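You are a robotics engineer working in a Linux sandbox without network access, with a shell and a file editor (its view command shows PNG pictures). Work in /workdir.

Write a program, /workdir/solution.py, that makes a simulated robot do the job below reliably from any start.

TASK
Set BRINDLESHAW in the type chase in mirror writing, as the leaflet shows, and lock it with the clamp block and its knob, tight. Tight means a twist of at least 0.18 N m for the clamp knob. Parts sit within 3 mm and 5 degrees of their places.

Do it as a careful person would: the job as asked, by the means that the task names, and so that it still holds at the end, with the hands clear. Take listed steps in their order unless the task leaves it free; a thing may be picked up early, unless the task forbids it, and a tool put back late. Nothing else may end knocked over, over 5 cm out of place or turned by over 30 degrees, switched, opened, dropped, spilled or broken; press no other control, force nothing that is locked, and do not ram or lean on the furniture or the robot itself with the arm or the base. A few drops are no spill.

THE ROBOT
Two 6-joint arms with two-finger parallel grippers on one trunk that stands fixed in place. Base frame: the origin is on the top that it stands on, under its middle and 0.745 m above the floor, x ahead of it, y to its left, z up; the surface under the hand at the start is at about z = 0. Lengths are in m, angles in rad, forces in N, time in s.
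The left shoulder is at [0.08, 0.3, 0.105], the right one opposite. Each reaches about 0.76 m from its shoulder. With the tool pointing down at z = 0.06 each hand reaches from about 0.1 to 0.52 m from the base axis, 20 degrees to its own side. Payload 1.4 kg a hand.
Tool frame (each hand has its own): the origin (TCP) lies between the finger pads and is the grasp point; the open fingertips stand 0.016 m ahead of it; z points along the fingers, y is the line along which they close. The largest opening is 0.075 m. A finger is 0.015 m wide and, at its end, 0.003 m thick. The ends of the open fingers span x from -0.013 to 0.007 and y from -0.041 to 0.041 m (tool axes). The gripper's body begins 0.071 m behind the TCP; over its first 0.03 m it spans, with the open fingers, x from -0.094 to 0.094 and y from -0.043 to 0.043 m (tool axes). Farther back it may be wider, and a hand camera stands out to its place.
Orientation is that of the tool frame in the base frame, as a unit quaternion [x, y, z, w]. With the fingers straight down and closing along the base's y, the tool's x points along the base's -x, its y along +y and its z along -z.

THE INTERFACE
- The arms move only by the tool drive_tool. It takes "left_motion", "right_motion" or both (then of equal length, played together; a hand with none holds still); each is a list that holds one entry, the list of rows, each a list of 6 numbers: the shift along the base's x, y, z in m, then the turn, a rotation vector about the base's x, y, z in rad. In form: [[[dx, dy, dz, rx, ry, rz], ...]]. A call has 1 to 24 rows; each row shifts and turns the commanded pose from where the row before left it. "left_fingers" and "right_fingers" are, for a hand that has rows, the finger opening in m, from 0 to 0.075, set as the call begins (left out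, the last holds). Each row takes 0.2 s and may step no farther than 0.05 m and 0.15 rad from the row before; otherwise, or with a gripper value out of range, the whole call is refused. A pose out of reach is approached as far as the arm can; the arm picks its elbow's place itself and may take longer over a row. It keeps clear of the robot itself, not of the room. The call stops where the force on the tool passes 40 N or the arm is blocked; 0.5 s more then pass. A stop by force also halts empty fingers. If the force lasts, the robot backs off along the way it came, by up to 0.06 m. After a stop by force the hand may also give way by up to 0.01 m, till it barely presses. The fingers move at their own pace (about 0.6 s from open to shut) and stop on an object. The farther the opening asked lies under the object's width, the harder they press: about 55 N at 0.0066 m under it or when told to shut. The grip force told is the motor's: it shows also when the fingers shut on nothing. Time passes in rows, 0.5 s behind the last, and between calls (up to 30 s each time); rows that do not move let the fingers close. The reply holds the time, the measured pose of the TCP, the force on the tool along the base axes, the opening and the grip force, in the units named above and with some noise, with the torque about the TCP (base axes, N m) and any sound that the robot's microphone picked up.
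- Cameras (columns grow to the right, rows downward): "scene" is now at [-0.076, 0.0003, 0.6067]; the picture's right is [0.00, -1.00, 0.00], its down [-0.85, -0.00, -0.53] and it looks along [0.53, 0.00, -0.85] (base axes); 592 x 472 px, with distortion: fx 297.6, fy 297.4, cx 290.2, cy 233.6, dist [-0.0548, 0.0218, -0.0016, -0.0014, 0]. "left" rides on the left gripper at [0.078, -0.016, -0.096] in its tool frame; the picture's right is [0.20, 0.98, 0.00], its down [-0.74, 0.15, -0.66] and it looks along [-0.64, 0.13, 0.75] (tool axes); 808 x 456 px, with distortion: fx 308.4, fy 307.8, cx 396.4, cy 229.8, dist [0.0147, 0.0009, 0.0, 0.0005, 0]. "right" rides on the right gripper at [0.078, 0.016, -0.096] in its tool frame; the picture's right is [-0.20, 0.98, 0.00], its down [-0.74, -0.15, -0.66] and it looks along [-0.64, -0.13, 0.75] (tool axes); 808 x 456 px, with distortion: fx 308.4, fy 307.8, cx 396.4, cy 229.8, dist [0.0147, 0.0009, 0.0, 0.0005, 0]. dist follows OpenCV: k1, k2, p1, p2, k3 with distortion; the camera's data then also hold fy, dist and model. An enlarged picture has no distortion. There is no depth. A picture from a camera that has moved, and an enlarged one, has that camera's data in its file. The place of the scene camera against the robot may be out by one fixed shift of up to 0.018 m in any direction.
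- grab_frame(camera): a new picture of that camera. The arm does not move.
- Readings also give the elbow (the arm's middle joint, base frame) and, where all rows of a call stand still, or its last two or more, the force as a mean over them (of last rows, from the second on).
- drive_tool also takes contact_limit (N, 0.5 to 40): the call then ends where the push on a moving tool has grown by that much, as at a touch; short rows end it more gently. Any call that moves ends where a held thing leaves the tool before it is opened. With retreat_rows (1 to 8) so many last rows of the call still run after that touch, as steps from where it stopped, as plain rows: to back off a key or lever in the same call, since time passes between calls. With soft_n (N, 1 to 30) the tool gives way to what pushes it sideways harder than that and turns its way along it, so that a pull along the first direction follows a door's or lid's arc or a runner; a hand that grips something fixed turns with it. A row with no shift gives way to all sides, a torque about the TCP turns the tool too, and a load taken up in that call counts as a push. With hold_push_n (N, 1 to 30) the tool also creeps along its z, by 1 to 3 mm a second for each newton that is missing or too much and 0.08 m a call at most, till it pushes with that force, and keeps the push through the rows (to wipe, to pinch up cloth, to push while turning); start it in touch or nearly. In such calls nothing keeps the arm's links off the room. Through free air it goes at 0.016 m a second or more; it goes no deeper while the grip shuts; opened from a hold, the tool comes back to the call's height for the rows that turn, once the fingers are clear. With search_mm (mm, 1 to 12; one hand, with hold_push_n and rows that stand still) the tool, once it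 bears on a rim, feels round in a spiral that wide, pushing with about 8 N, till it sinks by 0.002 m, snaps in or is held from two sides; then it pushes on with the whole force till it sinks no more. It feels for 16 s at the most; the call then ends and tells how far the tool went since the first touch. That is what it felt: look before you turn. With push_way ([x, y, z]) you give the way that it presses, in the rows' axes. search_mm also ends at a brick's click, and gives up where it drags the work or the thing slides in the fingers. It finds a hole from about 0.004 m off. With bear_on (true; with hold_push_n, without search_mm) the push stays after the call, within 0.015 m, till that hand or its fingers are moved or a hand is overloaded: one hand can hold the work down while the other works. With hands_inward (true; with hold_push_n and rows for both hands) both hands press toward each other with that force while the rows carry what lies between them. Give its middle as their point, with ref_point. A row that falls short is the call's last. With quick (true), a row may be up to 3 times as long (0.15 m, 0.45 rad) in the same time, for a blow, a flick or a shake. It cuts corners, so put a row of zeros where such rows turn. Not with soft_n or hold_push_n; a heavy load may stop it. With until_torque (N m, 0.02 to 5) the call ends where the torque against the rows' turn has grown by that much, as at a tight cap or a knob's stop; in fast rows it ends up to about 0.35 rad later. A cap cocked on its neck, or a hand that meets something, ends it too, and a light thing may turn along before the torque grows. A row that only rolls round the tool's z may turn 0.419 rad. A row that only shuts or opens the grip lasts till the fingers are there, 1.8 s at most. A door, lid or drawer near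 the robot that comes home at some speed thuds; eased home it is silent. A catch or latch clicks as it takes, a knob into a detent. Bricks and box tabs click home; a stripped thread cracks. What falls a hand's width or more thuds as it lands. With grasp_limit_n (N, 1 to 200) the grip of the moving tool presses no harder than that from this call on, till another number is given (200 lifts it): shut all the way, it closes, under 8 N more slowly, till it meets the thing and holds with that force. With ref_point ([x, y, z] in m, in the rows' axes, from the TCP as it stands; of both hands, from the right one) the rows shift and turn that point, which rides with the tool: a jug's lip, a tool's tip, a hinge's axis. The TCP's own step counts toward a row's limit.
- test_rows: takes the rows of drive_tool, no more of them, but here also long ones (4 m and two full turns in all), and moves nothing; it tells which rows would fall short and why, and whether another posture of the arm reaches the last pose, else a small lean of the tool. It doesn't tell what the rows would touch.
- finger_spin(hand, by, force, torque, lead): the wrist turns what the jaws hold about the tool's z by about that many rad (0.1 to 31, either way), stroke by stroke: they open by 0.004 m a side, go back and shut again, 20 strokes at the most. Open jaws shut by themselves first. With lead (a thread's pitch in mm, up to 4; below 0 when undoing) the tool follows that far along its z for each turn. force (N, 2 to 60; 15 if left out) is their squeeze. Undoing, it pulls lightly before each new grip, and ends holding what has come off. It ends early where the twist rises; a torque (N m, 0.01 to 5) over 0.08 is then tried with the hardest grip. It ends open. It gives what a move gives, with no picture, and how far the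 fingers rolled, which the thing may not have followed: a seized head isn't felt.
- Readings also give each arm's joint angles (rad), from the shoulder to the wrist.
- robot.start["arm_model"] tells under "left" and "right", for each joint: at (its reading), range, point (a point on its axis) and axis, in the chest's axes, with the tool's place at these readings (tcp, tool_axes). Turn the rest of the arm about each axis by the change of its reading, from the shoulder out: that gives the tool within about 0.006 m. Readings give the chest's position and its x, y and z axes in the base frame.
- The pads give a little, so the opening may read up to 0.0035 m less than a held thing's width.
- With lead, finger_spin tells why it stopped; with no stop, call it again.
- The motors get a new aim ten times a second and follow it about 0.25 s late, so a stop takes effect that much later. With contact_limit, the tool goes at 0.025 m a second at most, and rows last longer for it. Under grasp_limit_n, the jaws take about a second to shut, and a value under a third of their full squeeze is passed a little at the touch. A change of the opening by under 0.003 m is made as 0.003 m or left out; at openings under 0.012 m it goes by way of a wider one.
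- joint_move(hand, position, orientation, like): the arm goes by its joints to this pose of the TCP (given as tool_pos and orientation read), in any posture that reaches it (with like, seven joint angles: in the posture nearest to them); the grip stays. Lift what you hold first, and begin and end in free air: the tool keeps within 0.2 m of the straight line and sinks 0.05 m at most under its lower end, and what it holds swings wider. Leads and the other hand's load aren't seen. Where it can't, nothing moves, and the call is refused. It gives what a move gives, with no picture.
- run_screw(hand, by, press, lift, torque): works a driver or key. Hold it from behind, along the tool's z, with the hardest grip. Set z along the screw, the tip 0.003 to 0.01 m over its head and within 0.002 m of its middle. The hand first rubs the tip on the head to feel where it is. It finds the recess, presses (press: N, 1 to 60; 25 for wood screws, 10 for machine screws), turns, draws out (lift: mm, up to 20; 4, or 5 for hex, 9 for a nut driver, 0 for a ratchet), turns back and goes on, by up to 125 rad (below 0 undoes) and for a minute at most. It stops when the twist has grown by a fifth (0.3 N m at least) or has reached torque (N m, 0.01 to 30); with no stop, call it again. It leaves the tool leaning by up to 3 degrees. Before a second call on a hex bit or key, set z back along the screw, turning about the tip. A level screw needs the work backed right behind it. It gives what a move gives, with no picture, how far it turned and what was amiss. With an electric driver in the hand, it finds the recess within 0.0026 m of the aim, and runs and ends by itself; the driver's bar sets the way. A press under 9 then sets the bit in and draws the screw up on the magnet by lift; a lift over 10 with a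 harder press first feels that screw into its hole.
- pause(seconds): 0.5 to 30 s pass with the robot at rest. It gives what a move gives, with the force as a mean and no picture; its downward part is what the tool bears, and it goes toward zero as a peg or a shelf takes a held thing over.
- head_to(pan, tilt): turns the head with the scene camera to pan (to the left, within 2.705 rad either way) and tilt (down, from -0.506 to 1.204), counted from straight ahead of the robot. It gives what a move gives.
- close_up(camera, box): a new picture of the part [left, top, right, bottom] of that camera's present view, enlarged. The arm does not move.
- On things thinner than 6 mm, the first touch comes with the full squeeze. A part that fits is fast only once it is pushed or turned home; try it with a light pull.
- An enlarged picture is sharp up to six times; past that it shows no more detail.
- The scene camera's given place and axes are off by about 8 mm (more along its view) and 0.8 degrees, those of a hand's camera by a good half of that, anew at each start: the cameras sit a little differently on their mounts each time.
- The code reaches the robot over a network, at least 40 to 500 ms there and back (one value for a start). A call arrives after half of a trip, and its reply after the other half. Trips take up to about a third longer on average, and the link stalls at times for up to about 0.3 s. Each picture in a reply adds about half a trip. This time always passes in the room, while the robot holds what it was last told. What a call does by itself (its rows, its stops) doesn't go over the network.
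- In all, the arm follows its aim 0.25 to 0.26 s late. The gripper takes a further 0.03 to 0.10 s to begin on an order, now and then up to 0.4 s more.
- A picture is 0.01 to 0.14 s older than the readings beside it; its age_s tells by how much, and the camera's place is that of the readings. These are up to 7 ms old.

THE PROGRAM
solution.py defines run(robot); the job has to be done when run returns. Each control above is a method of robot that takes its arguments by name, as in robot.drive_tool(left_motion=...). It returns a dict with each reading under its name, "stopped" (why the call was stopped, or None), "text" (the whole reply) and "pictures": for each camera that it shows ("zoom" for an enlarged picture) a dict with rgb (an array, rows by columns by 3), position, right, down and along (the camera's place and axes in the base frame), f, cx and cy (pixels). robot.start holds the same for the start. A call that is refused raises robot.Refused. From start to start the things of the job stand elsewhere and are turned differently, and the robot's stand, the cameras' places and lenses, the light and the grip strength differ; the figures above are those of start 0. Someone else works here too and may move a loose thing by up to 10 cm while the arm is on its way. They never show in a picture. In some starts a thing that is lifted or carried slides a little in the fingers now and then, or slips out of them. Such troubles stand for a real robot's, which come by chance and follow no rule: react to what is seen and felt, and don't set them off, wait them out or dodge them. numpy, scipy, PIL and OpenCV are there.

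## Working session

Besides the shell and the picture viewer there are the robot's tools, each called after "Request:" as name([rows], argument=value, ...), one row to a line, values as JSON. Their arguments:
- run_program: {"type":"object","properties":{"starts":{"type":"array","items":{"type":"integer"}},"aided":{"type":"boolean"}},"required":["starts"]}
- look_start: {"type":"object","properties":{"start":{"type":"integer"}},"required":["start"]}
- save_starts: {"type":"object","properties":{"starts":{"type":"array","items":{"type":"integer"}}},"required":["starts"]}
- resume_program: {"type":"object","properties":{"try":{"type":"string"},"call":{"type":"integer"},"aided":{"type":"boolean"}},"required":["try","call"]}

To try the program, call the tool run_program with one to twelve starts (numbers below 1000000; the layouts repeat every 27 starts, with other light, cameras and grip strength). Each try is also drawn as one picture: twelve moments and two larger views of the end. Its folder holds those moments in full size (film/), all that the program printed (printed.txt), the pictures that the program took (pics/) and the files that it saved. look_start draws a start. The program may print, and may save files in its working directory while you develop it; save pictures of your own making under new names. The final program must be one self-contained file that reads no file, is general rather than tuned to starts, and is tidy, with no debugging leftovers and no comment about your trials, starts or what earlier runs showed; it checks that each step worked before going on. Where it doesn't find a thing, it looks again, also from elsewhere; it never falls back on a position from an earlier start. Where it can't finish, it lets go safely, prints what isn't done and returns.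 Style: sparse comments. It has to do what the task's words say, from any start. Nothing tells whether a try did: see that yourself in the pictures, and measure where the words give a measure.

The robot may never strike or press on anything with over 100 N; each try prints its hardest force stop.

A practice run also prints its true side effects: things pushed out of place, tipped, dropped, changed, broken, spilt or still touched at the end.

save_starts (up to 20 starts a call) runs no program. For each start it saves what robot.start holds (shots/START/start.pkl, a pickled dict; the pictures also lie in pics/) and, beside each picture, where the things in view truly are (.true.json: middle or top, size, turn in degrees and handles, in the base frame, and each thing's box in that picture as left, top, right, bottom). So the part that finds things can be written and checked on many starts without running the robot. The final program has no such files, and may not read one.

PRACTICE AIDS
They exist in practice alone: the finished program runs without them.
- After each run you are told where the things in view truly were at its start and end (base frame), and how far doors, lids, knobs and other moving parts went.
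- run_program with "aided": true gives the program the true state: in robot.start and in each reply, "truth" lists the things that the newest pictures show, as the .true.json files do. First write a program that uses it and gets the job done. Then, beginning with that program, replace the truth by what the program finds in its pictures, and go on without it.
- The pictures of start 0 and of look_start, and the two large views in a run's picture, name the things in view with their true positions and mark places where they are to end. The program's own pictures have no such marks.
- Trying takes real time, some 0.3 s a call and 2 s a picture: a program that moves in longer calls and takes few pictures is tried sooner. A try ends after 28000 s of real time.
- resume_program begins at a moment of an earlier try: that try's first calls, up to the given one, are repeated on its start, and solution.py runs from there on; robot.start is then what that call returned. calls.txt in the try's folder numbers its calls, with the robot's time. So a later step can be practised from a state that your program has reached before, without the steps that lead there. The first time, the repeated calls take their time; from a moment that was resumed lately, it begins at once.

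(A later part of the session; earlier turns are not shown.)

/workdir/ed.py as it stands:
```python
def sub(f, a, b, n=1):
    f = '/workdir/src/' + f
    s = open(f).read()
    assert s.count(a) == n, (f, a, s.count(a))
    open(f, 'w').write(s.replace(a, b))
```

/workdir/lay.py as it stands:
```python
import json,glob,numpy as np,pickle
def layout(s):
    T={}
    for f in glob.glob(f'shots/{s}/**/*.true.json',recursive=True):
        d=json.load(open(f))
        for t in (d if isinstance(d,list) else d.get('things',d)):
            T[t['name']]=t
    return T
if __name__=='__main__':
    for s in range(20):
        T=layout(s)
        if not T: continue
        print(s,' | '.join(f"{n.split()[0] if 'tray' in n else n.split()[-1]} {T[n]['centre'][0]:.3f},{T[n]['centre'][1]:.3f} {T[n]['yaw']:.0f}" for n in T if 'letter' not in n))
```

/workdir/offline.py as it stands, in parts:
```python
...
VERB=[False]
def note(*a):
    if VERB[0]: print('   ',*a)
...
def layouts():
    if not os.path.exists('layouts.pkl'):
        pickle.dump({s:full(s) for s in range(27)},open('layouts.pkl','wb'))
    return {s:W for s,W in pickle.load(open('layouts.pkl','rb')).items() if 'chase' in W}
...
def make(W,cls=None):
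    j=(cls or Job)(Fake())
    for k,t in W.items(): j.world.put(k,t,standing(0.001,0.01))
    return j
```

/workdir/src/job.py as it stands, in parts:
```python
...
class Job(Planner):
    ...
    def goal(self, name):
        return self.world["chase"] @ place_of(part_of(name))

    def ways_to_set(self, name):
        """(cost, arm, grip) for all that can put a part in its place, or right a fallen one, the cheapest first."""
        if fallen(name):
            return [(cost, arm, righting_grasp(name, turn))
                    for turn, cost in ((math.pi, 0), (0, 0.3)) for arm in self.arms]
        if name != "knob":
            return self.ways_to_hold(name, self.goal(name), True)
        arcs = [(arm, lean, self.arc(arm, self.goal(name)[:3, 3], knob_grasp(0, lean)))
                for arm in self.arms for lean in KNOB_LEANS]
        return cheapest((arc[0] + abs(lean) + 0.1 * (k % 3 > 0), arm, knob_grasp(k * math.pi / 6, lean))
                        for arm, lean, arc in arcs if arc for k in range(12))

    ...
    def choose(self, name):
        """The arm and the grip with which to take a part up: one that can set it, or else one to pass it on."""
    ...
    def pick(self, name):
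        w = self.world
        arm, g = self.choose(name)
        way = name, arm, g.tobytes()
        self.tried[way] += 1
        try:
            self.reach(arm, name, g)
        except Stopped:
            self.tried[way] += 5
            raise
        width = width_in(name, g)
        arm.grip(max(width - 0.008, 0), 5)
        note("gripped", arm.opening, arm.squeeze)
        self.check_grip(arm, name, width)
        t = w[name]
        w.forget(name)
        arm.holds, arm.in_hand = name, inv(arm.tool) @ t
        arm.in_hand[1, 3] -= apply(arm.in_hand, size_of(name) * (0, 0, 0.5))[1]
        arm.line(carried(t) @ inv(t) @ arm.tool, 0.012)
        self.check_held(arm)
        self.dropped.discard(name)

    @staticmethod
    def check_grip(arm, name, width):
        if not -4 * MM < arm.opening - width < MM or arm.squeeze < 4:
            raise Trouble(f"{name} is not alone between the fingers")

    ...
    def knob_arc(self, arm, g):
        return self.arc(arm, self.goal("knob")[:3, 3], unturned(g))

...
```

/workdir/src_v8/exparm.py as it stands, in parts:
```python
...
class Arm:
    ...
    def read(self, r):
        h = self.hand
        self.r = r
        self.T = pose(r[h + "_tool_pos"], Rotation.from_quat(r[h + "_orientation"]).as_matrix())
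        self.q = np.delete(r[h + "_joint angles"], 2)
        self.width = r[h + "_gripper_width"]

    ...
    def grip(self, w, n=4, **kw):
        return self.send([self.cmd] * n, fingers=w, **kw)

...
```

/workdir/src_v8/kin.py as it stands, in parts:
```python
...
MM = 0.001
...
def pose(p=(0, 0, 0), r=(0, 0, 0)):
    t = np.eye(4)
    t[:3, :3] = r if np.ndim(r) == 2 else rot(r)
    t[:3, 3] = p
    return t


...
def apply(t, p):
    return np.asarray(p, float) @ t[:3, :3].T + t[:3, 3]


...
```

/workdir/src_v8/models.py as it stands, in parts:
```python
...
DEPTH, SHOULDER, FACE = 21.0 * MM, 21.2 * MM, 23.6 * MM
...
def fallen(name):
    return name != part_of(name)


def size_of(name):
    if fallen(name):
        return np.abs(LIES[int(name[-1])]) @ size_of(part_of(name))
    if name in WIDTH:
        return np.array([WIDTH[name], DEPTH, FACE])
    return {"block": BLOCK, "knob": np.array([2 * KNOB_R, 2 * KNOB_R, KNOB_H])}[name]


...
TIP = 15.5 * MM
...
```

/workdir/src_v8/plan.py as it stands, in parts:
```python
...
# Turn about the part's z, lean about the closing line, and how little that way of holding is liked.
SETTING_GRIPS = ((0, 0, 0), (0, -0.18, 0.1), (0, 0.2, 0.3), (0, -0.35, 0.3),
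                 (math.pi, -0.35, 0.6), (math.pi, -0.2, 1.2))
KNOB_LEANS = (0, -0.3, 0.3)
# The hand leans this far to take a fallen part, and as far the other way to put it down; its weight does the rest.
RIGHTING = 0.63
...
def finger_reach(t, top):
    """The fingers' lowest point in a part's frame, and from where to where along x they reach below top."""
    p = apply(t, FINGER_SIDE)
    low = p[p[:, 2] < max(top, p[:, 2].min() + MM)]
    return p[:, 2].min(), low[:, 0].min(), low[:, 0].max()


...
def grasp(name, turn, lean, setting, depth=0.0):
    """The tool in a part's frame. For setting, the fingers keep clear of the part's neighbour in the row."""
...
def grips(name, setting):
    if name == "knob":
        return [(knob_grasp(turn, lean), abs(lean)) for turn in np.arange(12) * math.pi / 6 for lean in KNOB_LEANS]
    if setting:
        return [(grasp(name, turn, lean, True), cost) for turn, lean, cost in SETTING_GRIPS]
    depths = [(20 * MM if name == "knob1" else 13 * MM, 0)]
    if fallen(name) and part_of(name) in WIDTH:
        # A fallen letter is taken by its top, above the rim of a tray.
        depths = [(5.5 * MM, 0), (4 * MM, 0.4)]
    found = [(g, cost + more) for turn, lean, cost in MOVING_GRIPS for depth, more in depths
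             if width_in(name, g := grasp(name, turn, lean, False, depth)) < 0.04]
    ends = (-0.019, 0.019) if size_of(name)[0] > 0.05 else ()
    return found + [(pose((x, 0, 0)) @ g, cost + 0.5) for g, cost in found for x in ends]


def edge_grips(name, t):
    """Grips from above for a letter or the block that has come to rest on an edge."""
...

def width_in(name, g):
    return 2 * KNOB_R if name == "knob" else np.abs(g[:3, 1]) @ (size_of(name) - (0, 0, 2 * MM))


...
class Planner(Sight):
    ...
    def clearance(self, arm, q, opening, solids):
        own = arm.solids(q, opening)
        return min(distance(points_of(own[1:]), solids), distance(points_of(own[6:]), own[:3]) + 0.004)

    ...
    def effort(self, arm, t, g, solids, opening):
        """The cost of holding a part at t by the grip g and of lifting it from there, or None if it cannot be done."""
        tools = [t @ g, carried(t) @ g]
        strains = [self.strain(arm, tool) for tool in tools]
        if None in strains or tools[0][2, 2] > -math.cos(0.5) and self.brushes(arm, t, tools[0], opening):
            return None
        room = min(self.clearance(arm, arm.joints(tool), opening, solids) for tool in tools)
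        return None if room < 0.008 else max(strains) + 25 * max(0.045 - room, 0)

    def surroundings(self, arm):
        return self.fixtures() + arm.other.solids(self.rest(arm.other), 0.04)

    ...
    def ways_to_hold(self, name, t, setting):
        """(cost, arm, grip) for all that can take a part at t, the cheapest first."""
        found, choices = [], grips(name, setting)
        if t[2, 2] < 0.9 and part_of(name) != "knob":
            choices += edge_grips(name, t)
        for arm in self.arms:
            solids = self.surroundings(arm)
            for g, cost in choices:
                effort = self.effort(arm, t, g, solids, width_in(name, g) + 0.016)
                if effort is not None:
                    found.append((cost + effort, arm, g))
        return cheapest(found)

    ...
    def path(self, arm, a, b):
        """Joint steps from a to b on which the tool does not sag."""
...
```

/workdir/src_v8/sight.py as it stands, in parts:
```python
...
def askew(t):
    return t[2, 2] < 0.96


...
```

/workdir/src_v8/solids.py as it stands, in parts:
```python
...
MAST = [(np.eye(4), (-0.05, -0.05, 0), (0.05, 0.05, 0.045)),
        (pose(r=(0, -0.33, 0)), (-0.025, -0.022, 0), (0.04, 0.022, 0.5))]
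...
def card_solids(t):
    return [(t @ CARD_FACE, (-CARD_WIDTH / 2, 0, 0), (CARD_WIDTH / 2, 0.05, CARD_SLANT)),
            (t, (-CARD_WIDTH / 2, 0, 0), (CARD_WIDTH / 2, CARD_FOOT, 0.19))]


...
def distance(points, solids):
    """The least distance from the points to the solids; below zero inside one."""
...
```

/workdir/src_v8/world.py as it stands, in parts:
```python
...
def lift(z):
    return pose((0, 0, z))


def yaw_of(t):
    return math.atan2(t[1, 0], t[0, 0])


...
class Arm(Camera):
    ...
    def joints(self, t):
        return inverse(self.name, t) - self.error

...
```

```bash
cd /workdir; cat > /tmp/e.py <<'E'
import sys; sys.path.insert(0,'/workdir')
from ed import sub
sub('plan.py','''def width_in(name, g):''','''def swayed(choices):
    """The same grips with the hand tilted sideways about its fingertips, as it has to be near the foot of an arm."""
    return [(g @ lift(TIP) @ pose(r=(roll, 0, 0)) @ lift(-TIP), cost + 1)
            for g, cost in choices for roll in (-0.36, -0.2, 0.2, 0.36)]


def width_in(name, g):''')
sub('plan.py','''            choices += edge_grips(name, t)
''','''            choices += edge_grips(name, t)
        elif not setting:
            choices += swayed(choices)
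''')
sub('job.py','''        width = width_in(name, g)
        arm.grip(max(width - 0.008, 0), 5)
        note("gripped", arm.opening, arm.squeeze)
        self.check_grip(arm, name, width)
''','''        # The pads may square up a part that they meet askew.
        width, slack = width_in(name, g), 0.02 * abs(g[2, 1])
        arm.grip(max(width - slack - 0.008, 0), 5)
        note("gripped", arm.opening, arm.squeeze)
        self.check_grip(arm, name, width, slack)
''')
sub('job.py','''    def check_grip(arm, name, width):
        if not -4 * MM < arm.opening''','''    def check_grip(arm, name, width, slack=0.0):
        if not -4 * MM - slack < arm.opening''')
sub('job.py','''        if fallen(name):
            return False
        if name == "knob":
            return abs(g[2, 1]) < 0.1 and self.knob_arc(arm, g) is not None
''','''        if fallen(name) or abs(g[2, 1]) > 0.1:
            return False
        if name == "knob":
            return self.knob_arc(arm, g) is not None
''')
E
python3 /tmp/e.py; cat > an67.py <<'E'
exec(open('offline.py').read())
j=make({})
for name in sys.argv[1:]:
  print(name,'rows: heading from the shoulder; columns: r=0.075..0.135; digit = yaws of 4 that can be taken')
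  for h in (-2.0,-1.5,-1.0,-0.5,0,0.5,1.0,1.5):
    row=''
    for r in (0.075,0.085,0.095,0.105,0.115,0.125,0.135):
        n=0
        for yaw in np.arange(4)*(math.pi/4 if name!='knob' else 0.1):
            t=pose((0.06+r*math.cos(h),-0.3+r*math.sin(h),0.004),(0,0,h+yaw))
            n+=bool(j.ways_to_hold(name,t,False))
        row+=f' {n}'
    print(f'{h:5.1f}',row)
E
python3 an67.py N knob block; cat > an68.py <<'E'
exec(open('offline.py').read())
W={'chase':pose((0.156,0.017,0),(0,0,math.radians(-98))),'card':pose((0.58,0.03,0),(0,0,-1.6))}
for d in (0,-0.005,-0.01,0.005,0.01):
  for c,xy in dict(N=(0.168,-0.307),D=(0.222,-0.307),L=(0.222,-0.357),S=(0.222,-0.257),C=(0.223,-0.407)).items(): W[c]=pose((xy[0]+d,xy[1],0.004),(0,0,-math.pi/2))
  j=make(W); VERB[0]=True; t0=time.time()
  a,g=j.choose('N'); t=W['N']@g; print(d,a.name,t[:3,2],t[:3,1],a.joints(t),width_in('N',g),round(j.clearance(a,a.joints(t),width_in('N',g)+0.024,j.surroundings(a))-0.004,3),round(time.time()-t0,1))
E
python3 an68.py
```

```text
N rows: heading from the shoulder; columns: r=0.075..0.135; digit = yaws of 4 that can be taken
    relay N right 3.29 [-0.    -3.126  0.314] 0.07 [220. -60.]
0 right [-0.199  0.    -0.98 ] [ 0.98  -0.    -0.199] [-0.312 -0.36   2.506  1.134  1.616  1.256] 0.024872655679839397 0.002 0.5
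    relay N right 4.02 [-0.    -3.091  0.562] 0.07 [220. -60.]
-0.005 right [-0.352  0.    -0.936] [ 0.936 -0.    -0.352] [-0.27  -0.192  2.436  1.192  1.65   1.309] 0.027262956735978575 0.007 0.3
    relay N right 4.16 [-0.    -3.091  0.562] 0.07 [220. -60.]
-0.01 right [-0.352  0.    -0.936] [ 0.936 -0.    -0.352] [-0.278 -0.213  2.452  1.196  1.653  1.301] 0.027262956735978575 0.002 0.4
    relay N right 3.13 [-0.    -3.126  0.314] 0.07 [220. -60.]
0.005 right [-0.199  0.    -0.98 ] [ 0.98  -0.    -0.199] [-0.302 -0.338  2.492  1.126  1.614  1.266] 0.024872655679839397 0.007 0.3
    direct N right 1.09 [ 3.129 -0.    -0.282]
0.01 right [-0.     0.179 -0.984] [-1. -0.  0.] [ 0.057 -0.618  2.584  1.115  1.374 -1.522] 0.021000000000000005 0.005 0.1Traceback (most recent call last):
  File "/workdir/an67.py", line 11, in <module>
    n+=bool(j.ways_to_hold(name,t,False))
            ~~~~~~~~~~~~~~^^^^^^^^^^^^^^
  File "src/plan.py", line 176, in ways_to_hold
    effort = self.effort(arm, t, g, solids, width_in(name, g) + 0.016)
  File "src/plan.py", line 143, in effort
    if None in strains or tools[0][2, 2] > -math.cos(0.5) and self.brushes(arm, t, tools[0], opening):
                                                              ~~~~~~~~~~~~^^^^^^^^^^^^^^^^^^^^^^^^^^^
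  File "src/plan.py", line 135, in brushes
    points = np.vstack([points_of(things), *[(*xy, 0.012) for xy in self.clutter]])
                        ~~~~~~~~~^^^^^^^^
  File "src/solids.py", line 60, in points_of
    return np.vstack([apply(frame, skin(tuple(low), tuple(high))) for frame, low, high in solids])
           ~~~~~~~~~^^^^^^^^^^^^^^^^^^^^^^^^^^^^^^^^^^^^^^^^^^^^^^^^^^^^^^^^^^^^^^^^^^^^^^^^^^^^^^
    return _nx.concatenate(arrs, 0, dtype=dtype, casting=casting)
           ~~~~~~~~~~~~~~~^^^^^^^^^^^^^^^^^^^^^^^^^^^^^^^^^^^^^^^
ValueError: need at least one array to concatenate
```

```bash
cd /workdir; cat > /tmp/e.py <<'E'
import sys; sys.path.insert(0,'/workdir')
from ed import sub
sub('plan.py','''max(strains) + 25 * max(0.045 - room, 0)''','''max(strains) + 25 * max(0.045 - room, 0) + 100 * max(0.02 - room, 0)''')
E
python3 /tmp/e.py; sed -i "s/^j=make({})/j=make({'chase':pose((0.2,0.3,0))})/" an67.py; python3 an68.py; python3 an67.py N knob block
```

```text
    relay N right 3.95 [-0.    -3.091  0.562] 0.07 [220. -60.]
0 right [-0.352  0.    -0.936] [ 0.936 -0.    -0.352] [-0.263 -0.172  2.42   1.189  1.648  1.316] 0.027262956735978575 0.012 0.3
    relay N right 4.59 [-0.    -3.091  0.562] 0.07 [220. -60.]
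-0.005 right [-0.352  0.    -0.936] [ 0.936 -0.    -0.352] [-0.27  -0.192  2.436  1.192  1.65   1.309] 0.027262956735978575 0.007 0.3
    relay N right 5.23 [-0.    -3.091  0.562] 0.07 [220. -60.]
-0.01 right [-0.352  0.    -0.936] [ 0.936 -0.    -0.352] [-0.278 -0.213  2.452  1.196  1.653  1.301] 0.027262956735978575 0.002 0.3
    relay N right 3.7 [-0.    -3.126  0.314] 0.07 [220. -60.]
0.005 right [-0.199  0.    -0.98 ] [ 0.98  -0.    -0.199] [-0.302 -0.338  2.492  1.126  1.614  1.266] 0.024872655679839397 0.007 0.3
    direct N right 1.94 [ 3.129 -0.    -0.282]
0.01 right [-0.     0.179 -0.984] [-1. -0.  0.] [ 0.057 -0.618  2.584  1.115  1.374 -1.522] 0.021000000000000005 0.005 0.0
N rows: heading from the shoulder; columns: r=0.075..0.135; digit = yaws of 4 that can be taken
 -2.0  0 0 2 4 4 4 4
 -1.5  0 0 2 4 4 4 4
 -1.0  0 0 2 4 4 4 4
 -0.5  0 0 2 4 4 4 4
  0.0  0 0 2 4 4 4 4
  0.5  0 0 4 4 4 4 4
  1.0  0 0 4 4 4 4 4
  1.5  0 0 4 4 4 4 4
knob rows: heading from the shoulder; columns: r=0.075..0.135; digit = yaws of 4 that can be taken
 -2.0  0 0 4 4 4 4 4
 -1.5  0 0 4 4 4 4 4
 -1.0  0 0 4 4 4 4 4
 -0.5  0 0 4 4 4 4 4
  0.0  0 0 4 4 4 4 4
  0.5  0 0 4 4 4 4 4
  1.0  0 2 4 4 4 4 4
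  1.5  0 0 4 4 4 4 4
block rows: heading from the shoulder; columns: r=0.075..0.135; digit = yaws of 4 that can be taken
 -2.0  0 2 3 3 3 4 4
 -1.5  0 2 3 3 3 4 4
 -1.0  0 2 3 3 3 4 4
 -0.5  0 2 3 3 3 4 4
  0.0  0 2 3 3 3 4 4
  0.5  1 3 4 4 4 4 4
  1.0  1 3 4 4 4 4 4
  1.5  0 3 4 4 4 4 4
```

```bash
cd /workdir; cat feas.py | head -50; python3 - <<'E'
exec(open('offline.py').read())
for s,W in sorted(layouts().items()):
    def f(n): return f"{n} {W[n][0,3]:5.2f},{W[n][1,3]:5.2f},{math.degrees(yaw_of(W[n])):4.0f}" if n in W else f'{n} ?'
    print(s,*[f(n) for n in ('chase','I','D','block','knob','card')],sep=' | ')
E
```

```text
exec(open('calib0.py').read())
from lay import layout
GRID={'left':dict(E=(-75,27),T=(-25,27),H=(25,27),R=(75,27),A=(-50,-27),I=(0,-27),W=(50,-27)),'right':dict(S=(-75,27),D=(-25,27),L=(25,27),C=(75,27),N=(-25,-27),B=(25,-27))}
def P(t): return pose((*t['centre'][:2],0),(0,0,math.radians(t['yaw'])))
def full(s):
    T=layout(s); out={}
    if not T: return out
    for n,k in (('type chase','chase'),('clamp block','block'),('clamp knob','knob'),('leaflet','leaflet')):
        if n in T: out[k]=P(T[n])
    for side,g in GRID.items():
        tr=None
        for c,xy in g.items():
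            n=f'letter {c.lower()} type'
            if n in T: tr=P(T[n])@pose((-xy[0]*MM,-xy[1]*MM,0))
        if side+' type tray' in T: tr=P(T[side+' type tray'])
        if tr is not None:
            out[side]=tr
            for c,xy in g.items(): out[c]=tr@pose((xy[0]*MM,xy[1]*MM,0.004))
    return out
def ok(hand,t,m=0.09):
    q=inverse(hand,t)
    return q is not None and (q>Q_LOW+m).all() and (q<Q_HIGH-m).all() and q[2]>0.55
def grip(flip,lean,z=0.027,across=0):
    # flip 0: camera on +x of the part
    return pose((0,0,z),rot((0,0,flip*math.pi+across*math.pi/2))@rot((math.pi,0,0))@rot((0,lean,0)))
if __name__=='__main__':
  print(grip(0,-0.35))
  for s in range(20):
    W=full(s)
    if not W: continue
    line=''
    x=0.1134
    for c in 'BRINDLESHAW':
        x-=WIDTH[c]+0.0002; G=W['chase']@pose((x+WIDTH[c]/2,0,FLOOR))
        def opts(T,f,l): return [h for h in SIDE if all(ok(h,pose((0,0,dz))@T@grip(f,l)) for dz in (0,0.04))]
        place={(h,f,l) for f in (0,1) for l in (0,-0.35,0.2) for h in opts(G,f,l)}
        pick={(h,f,l) for f in (0,1) for l in (0,-0.35,0.2) for h in opts(W[c],f,l)} if c in W else None
        good=lambda S:''.join(k for k,t in (('a',lambda o:o[1]==0),('b',lambda o:o[1]==1 and o[2]==-0.35)) if any(t(o) for o in S))
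        line+=f" {c}:{good(place):2s}/{good(place&pick) if pick is not None else '?':2s}{'!' if pick is not None and not pick else ' '}"
    print(f'{s:2d}',line, [ (k,np.round(W[k][:2,3],2).tolist()) for k in ('left','right') if k in W])
0 | chase  0.19, 0.12, -75 | I  0.34, 0.27, -91 | D  0.27,-0.22,-101 | block  0.42,-0.03,  20 | knob  0.24,-0.07,  82 | card  0.60, 0.11, -90
1 | chase  0.23,-0.09,   1 | I  0.28, 0.22, -70 | D  0.27,-0.30, -99 | block  0.13, 0.07, 114 | knob  0.32, 0.02,-156 | card  0.61, 0.05, -89
2 | chase  0.33,-0.22,  61 | I  0.30, 0.05, -86 | D  0.16,-0.50, -51 | block  0.14,-0.25,  60 | knob  0.33,-0.44, 116 | card  0.57,-0.27, -98
3 | chase  0.23,-0.00,  34 | I  0.36, 0.30, -91 | D  0.31,-0.25, -82 | block  0.41,-0.10, -58 | knob -0.01,-0.15,  95 | card  0.60, 0.03, -90
4 | chase  0.17, 0.04,-102 | I  0.20, 0.34, -80 | D  0.40,-0.25,-103 | block  0.39, 0.17, -85 | knob  0.14,-0.15,  81 | card  0.57,-0.04, -90
5 | chase  0.17, 0.12,-134 | I  0.32, 0.42, -92 | D  0.28,-0.12, -67 | block  0.34, 0.06, -63 | knob  0.17, 0.29,  -5 | card  0.58, 0.11, -88
6 | chase  0.21,-0.10,-144 | I  0.25, 0.18,-101 | D  0.35,-0.40, -85 | block  0.17, 0.07, 100 | knob  0.11,-0.43, -96 | card  0.58,-0.18, -86
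7 | chase  0.24, 0.21, -82 | I  0.20, 0.48, -74 | D  0.18,-0.03, -87 | block  0.43, 0.26,-117 | knob  0.38, 0.16,  48 | card  0.59, 0.20, -89
8 | chase  0.18,-0.07,-114 | I  0.24, 0.27,-107 | D  0.33,-0.33,-113 | block  0.44,-0.12,  42 | knob  0.31,-0.03,  25 | card  0.60,-0.07, -87
9 | chase  0.42,-0.11, -91 | I  0.16, 0.01,-113 | D  0.25,-0.47, -63 | block  0.32,-0.16,-168 | knob  0.41,-0.34, -68 | card  0.57,-0.17, -89
11 | chase  0.22,-0.19,  96 | I  0.26, 0.11, -75 | D  0.18,-0.50, -85 | block  0.35,-0.23, -93 | knob  0.40,-0.42, -30 | card  0.59,-0.17, -93
12 | chase  0.18, 0.16, -99 | I  0.17, 0.54,-121 | D  0.19,-0.10, -90 | block  0.39, 0.33,-108 | knob  0.30, 0.06,  63 | card  0.55, 0.28, -96
13 | chase  0.17, 0.12,  -2 | I  0.27, 0.41, -71 | D  0.23,-0.06,-111 | block  0.30, 0.23, 143 | knob  0.38, 0.06,  51 | card  0.53, 0.30, -92
14 | chase  0.19,-0.10, 163 | I  0.17, 0.10, -89 | D  0.30,-0.40, -88 | block  0.41,-0.26,  85 | knob  0.33,-0.10,   0 | card  0.60,-0.20, -91
15 | chase  0.15, 0.07,-100 | I  0.22, 0.40, -95 | D  0.33,-0.25, -56 | block  0.40, 0.21, 151 | knob  0.35, 0.14,-129 | card  0.58, 0.06, -89
16 | chase  0.23,-0.18, -96 | I  0.23, 0.15,-112 | D  0.16,-0.48, -75 | block  0.41,-0.01, 142 | knob  0.45,-0.45, -21 | card  0.56,-0.20, -89
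17 | chase  0.22,-0.02, 109 | I  0.30, 0.32, -74 | D  0.28,-0.27, -99 | block  0.29, 0.15,-152 | knob  0.41,-0.05,   1 | card  0.55, 0.05, -90
18 | chase  0.24,-0.22, 124 | I  0.12,-0.53,  94 | D  0.14, 0.09,  79 | block  0.22,-0.40, 151 | knob  0.06,-0.09, -91 | card -0.14,-0.29, 100
19 | chase  0.24,-0.24,-129 | I  0.32, 0.05, -87 | D  0.25,-0.50,-115 | block  0.11,-0.01, 132 | knob  0.41,-0.43, 138 | card  0.57,-0.11, -93
```

```bash
cd /workdir; cat > an69.py <<'E'
exec(open('offline.py').read())
rng=np.random.default_rng(int(sys.argv[1])); n=0; bad=0; t0=time.time()
while time.time()-t0<float(sys.argv[2]):
    c=pose((rng.uniform(0.1,0.43),rng.uniform(-0.26,0.26),0),(0,0,rng.uniform(-math.pi,math.pi)))
    card=pose((rng.uniform(0.54,0.61),c[1,3]+rng.uniform(-0.1,0.15),0),(0,0,-math.pi/2+rng.uniform(-0.12,0.1)))
    pts=apply(c,[(x,y,0.005) for x in np.linspace(-0.125,0.125,9) for y in (-0.035,0,0.035)])
    feet=[(pose((0.06,y,0)),(-0.06,-0.06,0),(0.06,0.06,0.1)) for y in (0.3,-0.3)]
    if distance(pts,MAST[:1]+feet+card_solids(card))<0.015: continue
    ends=apply(c,[(0.107,0,0),(-0.0975,0,0)])[:,:2]
    r=np.linalg.norm(ends[:,None]-[(0.06,0.3),(0.06,-0.3)],axis=2)
    if not ((r>0.1)&(r<0.47)).any(1).all(): continue
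    j=make({'chase':c,'card':card}); n+=1
    res={p:j.ways_to_set(p) for p in ('B','D','H','W','block','knob')}
    miss=[p for p,w in res.items() if not w]
    if miss:
        bad+=1
        print(c[:2,3],round(math.degrees(yaw_of(c))),'card',card[:2,3],miss,[(j.goal(p)[:2,3].round(2).tolist()) for p in miss],flush=True)
print(n,bad)
E
python3 an69.py 1 280 > o0.txt & python3 an69.py 2 280 > o1.txt; wait; cat o0.txt o1.txt | cut -c1-170 | head -70; tail -qn1 o0.txt o1.txt
```

```text
[ 0.27 -0.2 ] 44 card [ 0.594 -0.146] ['block'] [[0.21, -0.26]]
[ 0.142 -0.144] 22 card [ 0.567 -0.046] ['knob'] [[0.05, -0.18]]
[0.283 0.222] -179 card [0.551 0.302] ['B'] [[0.18, 0.22]]
[ 0.128 -0.097] -88 card [ 0.592 -0.108] ['B'] [[0.13, -0.2]]
[ 0.271 -0.193] 9 card [ 0.578 -0.169] ['block'] [[0.19, -0.21]]
[ 0.276 -0.228] 38 card [ 0.558 -0.275] ['block'] [[0.21, -0.28]]
[ 0.255 -0.214] 21 card [ 0.562 -0.104] ['W', 'block', 'knob'] [[0.22, -0.23], [0.18, -0.24], [0.16, -0.25]]
[0.288 0.212] 149 card [0.594 0.142] ['B'] [[0.2, 0.27]]
[ 0.29 -0.22] -148 card [ 0.608 -0.118] ['B'] [[0.2, -0.28]]
[0.243 0.143] -34 card [0.55  0.085] ['block'] [[0.17, 0.19]]
[ 0.284 -0.15 ] 43 card [ 0.558 -0.171] ['block'] [[0.22, -0.21]]
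[ 0.236 -0.158] -147 card [ 0.58  -0.064] ['B'] [[0.15, -0.22]]
[0.138 0.101] -75 card [0.595 0.142] ['knob'] [[0.11, 0.2]]
[0.28  0.256] 154 card [0.575 0.398] ['B'] [[0.18, 0.3]]
[0.319 0.248] 5 card [0.597 0.391] ['block'] [[0.24, 0.24]]
[0.27  0.234] 169 card [0.587 0.17 ] ['B'] [[0.17, 0.25]]
[0.25 0.15] 132 card [0.561 0.283] ['B'] [[0.18, 0.23]]
[ 0.275 -0.216] 28 card [ 0.57  -0.096] ['block'] [[0.2, -0.26]]
[ 0.317 -0.252] 3 card [ 0.608 -0.278] ['block'] [[0.23, -0.26]]
[ 0.278 -0.203] 8 card [ 0.551 -0.168] ['block'] [[0.2, -0.21]]
[0.131 0.095] -74 card [0.601 0.236] ['knob'] [[0.1, 0.19]]
[0.257 0.173] -16 card [0.595 0.157] ['block'] [[0.18, 0.2]]
[ 0.103 -0.068] -120 card [0.575 0.068] ['B'] [[0.05, -0.16]]
[0.245 0.157] 131 card [0.581 0.186] ['B'] [[0.18, 0.24]]
[ 0.302 -0.221] 17 card [ 0.551 -0.117] ['block'] [[0.22, -0.25]]
[0.244 0.156] 144 card [0.549 0.277] ['B'] [[0.16, 0.22]]
[0.233 0.195] -58 card [0.549 0.266] ['W', 'block'] [[0.21, 0.23], [0.19, 0.26]]
[ 0.261 -0.18 ] -131 card [ 0.553 -0.149] ['B'] [[0.19, -0.26]]
[ 0.255 -0.152] 37 card [ 0.581 -0.214] ['block'] [[0.19, -0.2]]
[ 0.127 -0.099] -120 card [ 0.591 -0.141] ['B'] [[0.08, -0.19]]
[0.299 0.255] 1 card [0.543 0.337] ['block'] [[0.22, 0.25]]
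[ 0.276 -0.15 ] 31 card [ 0.589 -0.012] ['block'] [[0.21, -0.19]]
772 32
[ 0.309 -0.224] 1 card [ 0.573 -0.202] ['block'] [[0.23, -0.23]]
[0.184 0.19 ] 3 card [0.541 0.324] ['knob'] [[0.09, 0.18]]
[0.257 0.194] -27 card [0.609 0.336] ['W', 'block'] [[0.22, 0.21], [0.18, 0.23]]
[0.135 0.095] 116 card [0.549 0.125] ['B'] [[0.09, 0.19]]
[ 0.287 -0.192] 15 card [ 0.544 -0.262] ['block'] [[0.21, -0.21]]
[0.275 0.192] -4 card [0.552 0.175] ['block'] [[0.19, 0.2]]
[0.23  0.134] 124 card [0.578 0.263] ['B'] [[0.17, 0.22]]
[ 0.274 -0.243] -178 card [ 0.573 -0.333] ['B'] [[0.17, -0.25]]
[ 0.28  -0.195] 46 card [ 0.584 -0.105] ['block'] [[0.22, -0.25]]
[ 0.241 -0.15 ] -144 card [ 0.596 -0.103] ['B'] [[0.16, -0.21]]
[ 0.325 -0.258] 21 card [ 0.597 -0.292] ['block'] [[0.25, -0.29]]
[0.131 0.084] 101 card [0.584 0.232] ['B'] [[0.11, 0.19]]
[0.272 0.2  ] -30 card [0.582 0.13 ] ['block'] [[0.2, 0.24]]
[ 0.309 -0.204] 23 card [ 0.566 -0.189] ['block'] [[0.23, -0.24]]
[ 0.261 -0.212] 50 card [ 0.593 -0.167] ['W', 'block'] [[0.23, -0.24], [0.21, -0.27]]
[0.143 0.104] 130 card [0.581 0.154] ['B'] [[0.08, 0.18]]
[0.312 0.251] -1 card [0.598 0.317] ['block'] [[0.23, 0.25]]
[ 0.277 -0.177] 19 card [ 0.545 -0.14 ] ['block'] [[0.2, -0.2]]
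[0.261 0.122] -44 card [0.567 0.227] ['block'] [[0.2, 0.18]]
[ 0.265 -0.214] 45 card [ 0.578 -0.084] ['W', 'block'] [[0.24, -0.24], [0.21, -0.27]]
[0.276 0.258] 159 card [0.581 0.333] ['B'] [[0.18, 0.3]]
[ 0.274 -0.212] 32 card [ 0.594 -0.302] ['block'] [[0.2, -0.26]]
[0.26  0.166] -10 card [0.552 0.304] ['block'] [[0.18, 0.18]]
[ 0.233 -0.134] -118 card [ 0.558 -0.034] ['B'] [[0.18, -0.23]]
768 24
772 32
768 24
```

```bash
cd /workdir; cat > /tmp/e.py <<'E'
import sys; sys.path.insert(0,'/workdir')
from ed import sub
sub('plan.py','''SETTING_GRIPS = ((0, 0, 0), (0, -0.18, 0.1), (0, 0.2, 0.3), (0, -0.35, 0.3),
                 (math.pi, -0.35, 0.6), (math.pi, -0.2, 1.2))
KNOB_LEANS = (0, -0.3, 0.3)
''','''SETTING_GRIPS = ((0, 0, 0), (0, -0.18, 0.1), (0, 0.2, 0.3), (0, -0.35, 0.3), (0, 0.4, 1.5),
                 (math.pi, -0.35, 0.6), (math.pi, -0.2, 1.2))
BLOCK_GRIPS = (*SETTING_GRIPS, (math.pi, 0, 1.2), (math.pi, 0.2, 1.3), (math.pi, 0.4, 1.5))
KNOB_LEANS = (0, -0.3, 0.3)
''')
sub('plan.py','''        return [(grasp(name, turn, lean, True), cost) for turn, lean, cost in SETTING_GRIPS]
''','''        return [(grasp(name, turn, lean, True), cost)
                for turn, lean, cost in (BLOCK_GRIPS if name == "block" else SETTING_GRIPS)]
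''')
E
python3 /tmp/e.py; sed -i "s/('B','D','H','W','block','knob')/('B','R','I','D','H','A','W','block','knob')/; s/(r<0.47)/(r<0.5)/" an69.py;  python3 an69.py 1 280 > o0.txt & python3 an69.py 2 280 > o1.txt; wait; cat o0.txt o1.txt | cut -c1-170 | head -70; python3 - <<'E'
exec(open('offline.py').read())
for n in 'I','W','block':
  for turn,lean in ((0,0),(0,0.2),(0,0.4),(0,0.55),(math.pi,0),(math.pi,-0.2),(math.pi,0.4)):
    g=grasp(n,turn,lean,True); print(n,round(turn),lean,apply(g,(0,0,TIP))*1e3,np.array(finger_reach(g,SHOULDER))*1e3,size_of(n)[0]*500)
E
```

```text
[ 0.142 -0.144] 22 card [ 0.567 -0.046] ['knob'] [[0.05, -0.18]]
[ 0.128 -0.097] -88 card [ 0.592 -0.108] ['B'] [[0.13, -0.2]]
[ 0.255 -0.214] 21 card [ 0.562 -0.104] ['W', 'knob'] [[0.22, -0.23], [0.16, -0.25]]
[0.138 0.101] -75 card [0.595 0.142] ['knob'] [[0.11, 0.2]]
[0.28  0.256] 154 card [0.575 0.398] ['B'] [[0.18, 0.3]]
[0.27  0.234] 169 card [0.587 0.17 ] ['B'] [[0.17, 0.25]]
[0.131 0.095] -74 card [0.601 0.236] ['knob'] [[0.1, 0.19]]
631 7
[0.184 0.19 ] 3 card [0.541 0.324] ['knob'] [[0.09, 0.18]]
[0.257 0.194] -27 card [0.609 0.336] ['W'] [[0.22, 0.21]]
[0.135 0.095] 116 card [0.549 0.125] ['B'] [[0.09, 0.19]]
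[ 0.274 -0.243] -178 card [ 0.573 -0.333] ['B'] [[0.17, -0.25]]
[ 0.261 -0.212] 50 card [ 0.593 -0.167] ['W'] [[0.23, -0.24]]
[0.143 0.104] 130 card [0.581 0.154] ['B', 'R'] [[0.08, 0.18], [0.08, 0.17]]
617 6
I 0 0 [-3.5 -0.  12.4] [ 11.9   -16.188   3.5  ] 4.8
I 0 0.2 [-3.46  -0.    13.443] [ 11.9   -19.589   3.5  ] 4.8
I 0 0.4 [-3.142 -0.    14.424] [ 11.9   -25.011   3.5  ] 4.8
I 0 0.55 [-2.729 -0.    15.097] [ 11.9   -32.658   3.5  ] 4.8
I 3 0 [-9.188  0.    12.4  ] [ 11.9   -16.188   3.5  ] 4.8
I 3 -0.2 [-4.823  0.    13.781] [ 11.9   -13.372   3.5  ] 4.8
I 3 0.4 [-18.369   0.     14.424] [ 11.9   -25.011   3.5  ] 4.8
W 0 0 [ 2.2 -0.  12.4] [ 11.9   -10.488   9.2  ] 10.5
W 0 0.2 [ 2.24  -0.    13.443] [ 11.9   -13.889   9.2  ] 10.5
W 0 0.4 [ 2.558 -0.    14.424] [ 11.9   -19.311   9.2  ] 10.5
W 0 0.55 [ 2.971 -0.    15.097] [ 11.9   -26.958   9.2  ] 10.5
W 3 0 [-3.488  0.    12.4  ] [ 11.9   -10.488   9.2  ] 10.5
W 3 -0.2 [ 0.113  0.    13.781] [11.9   -8.436  8.436] 10.5
W 3 0.4 [-12.669   0.     14.424] [ 11.9   -19.311   9.2  ] 10.5
block 0 0 [ 2.433 -0.    12.4  ] [ 11.9   -10.254   9.433] 30.0
block 0 0.2 [ 4.083 -0.    13.443] [ 11.9   -12.046  11.043] 30.0
block 0 0.4 [ 7.041 -0.    14.424] [ 11.9   -14.828  13.683] 30.0
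block 0 0.55 [11.239 -0.    15.097] [ 11.9   -18.69   17.468] 30.0
block 3 0 [-2.433  0.    12.4  ] [11.9   -9.433 10.254] 30.0
block 3 -0.2 [ 0.014  0.    13.781] [11.9   -8.535  8.337] 30.0
block 3 0.4 [-7.041  0.    14.424] [ 11.9   -13.683  14.828] 30.0
```

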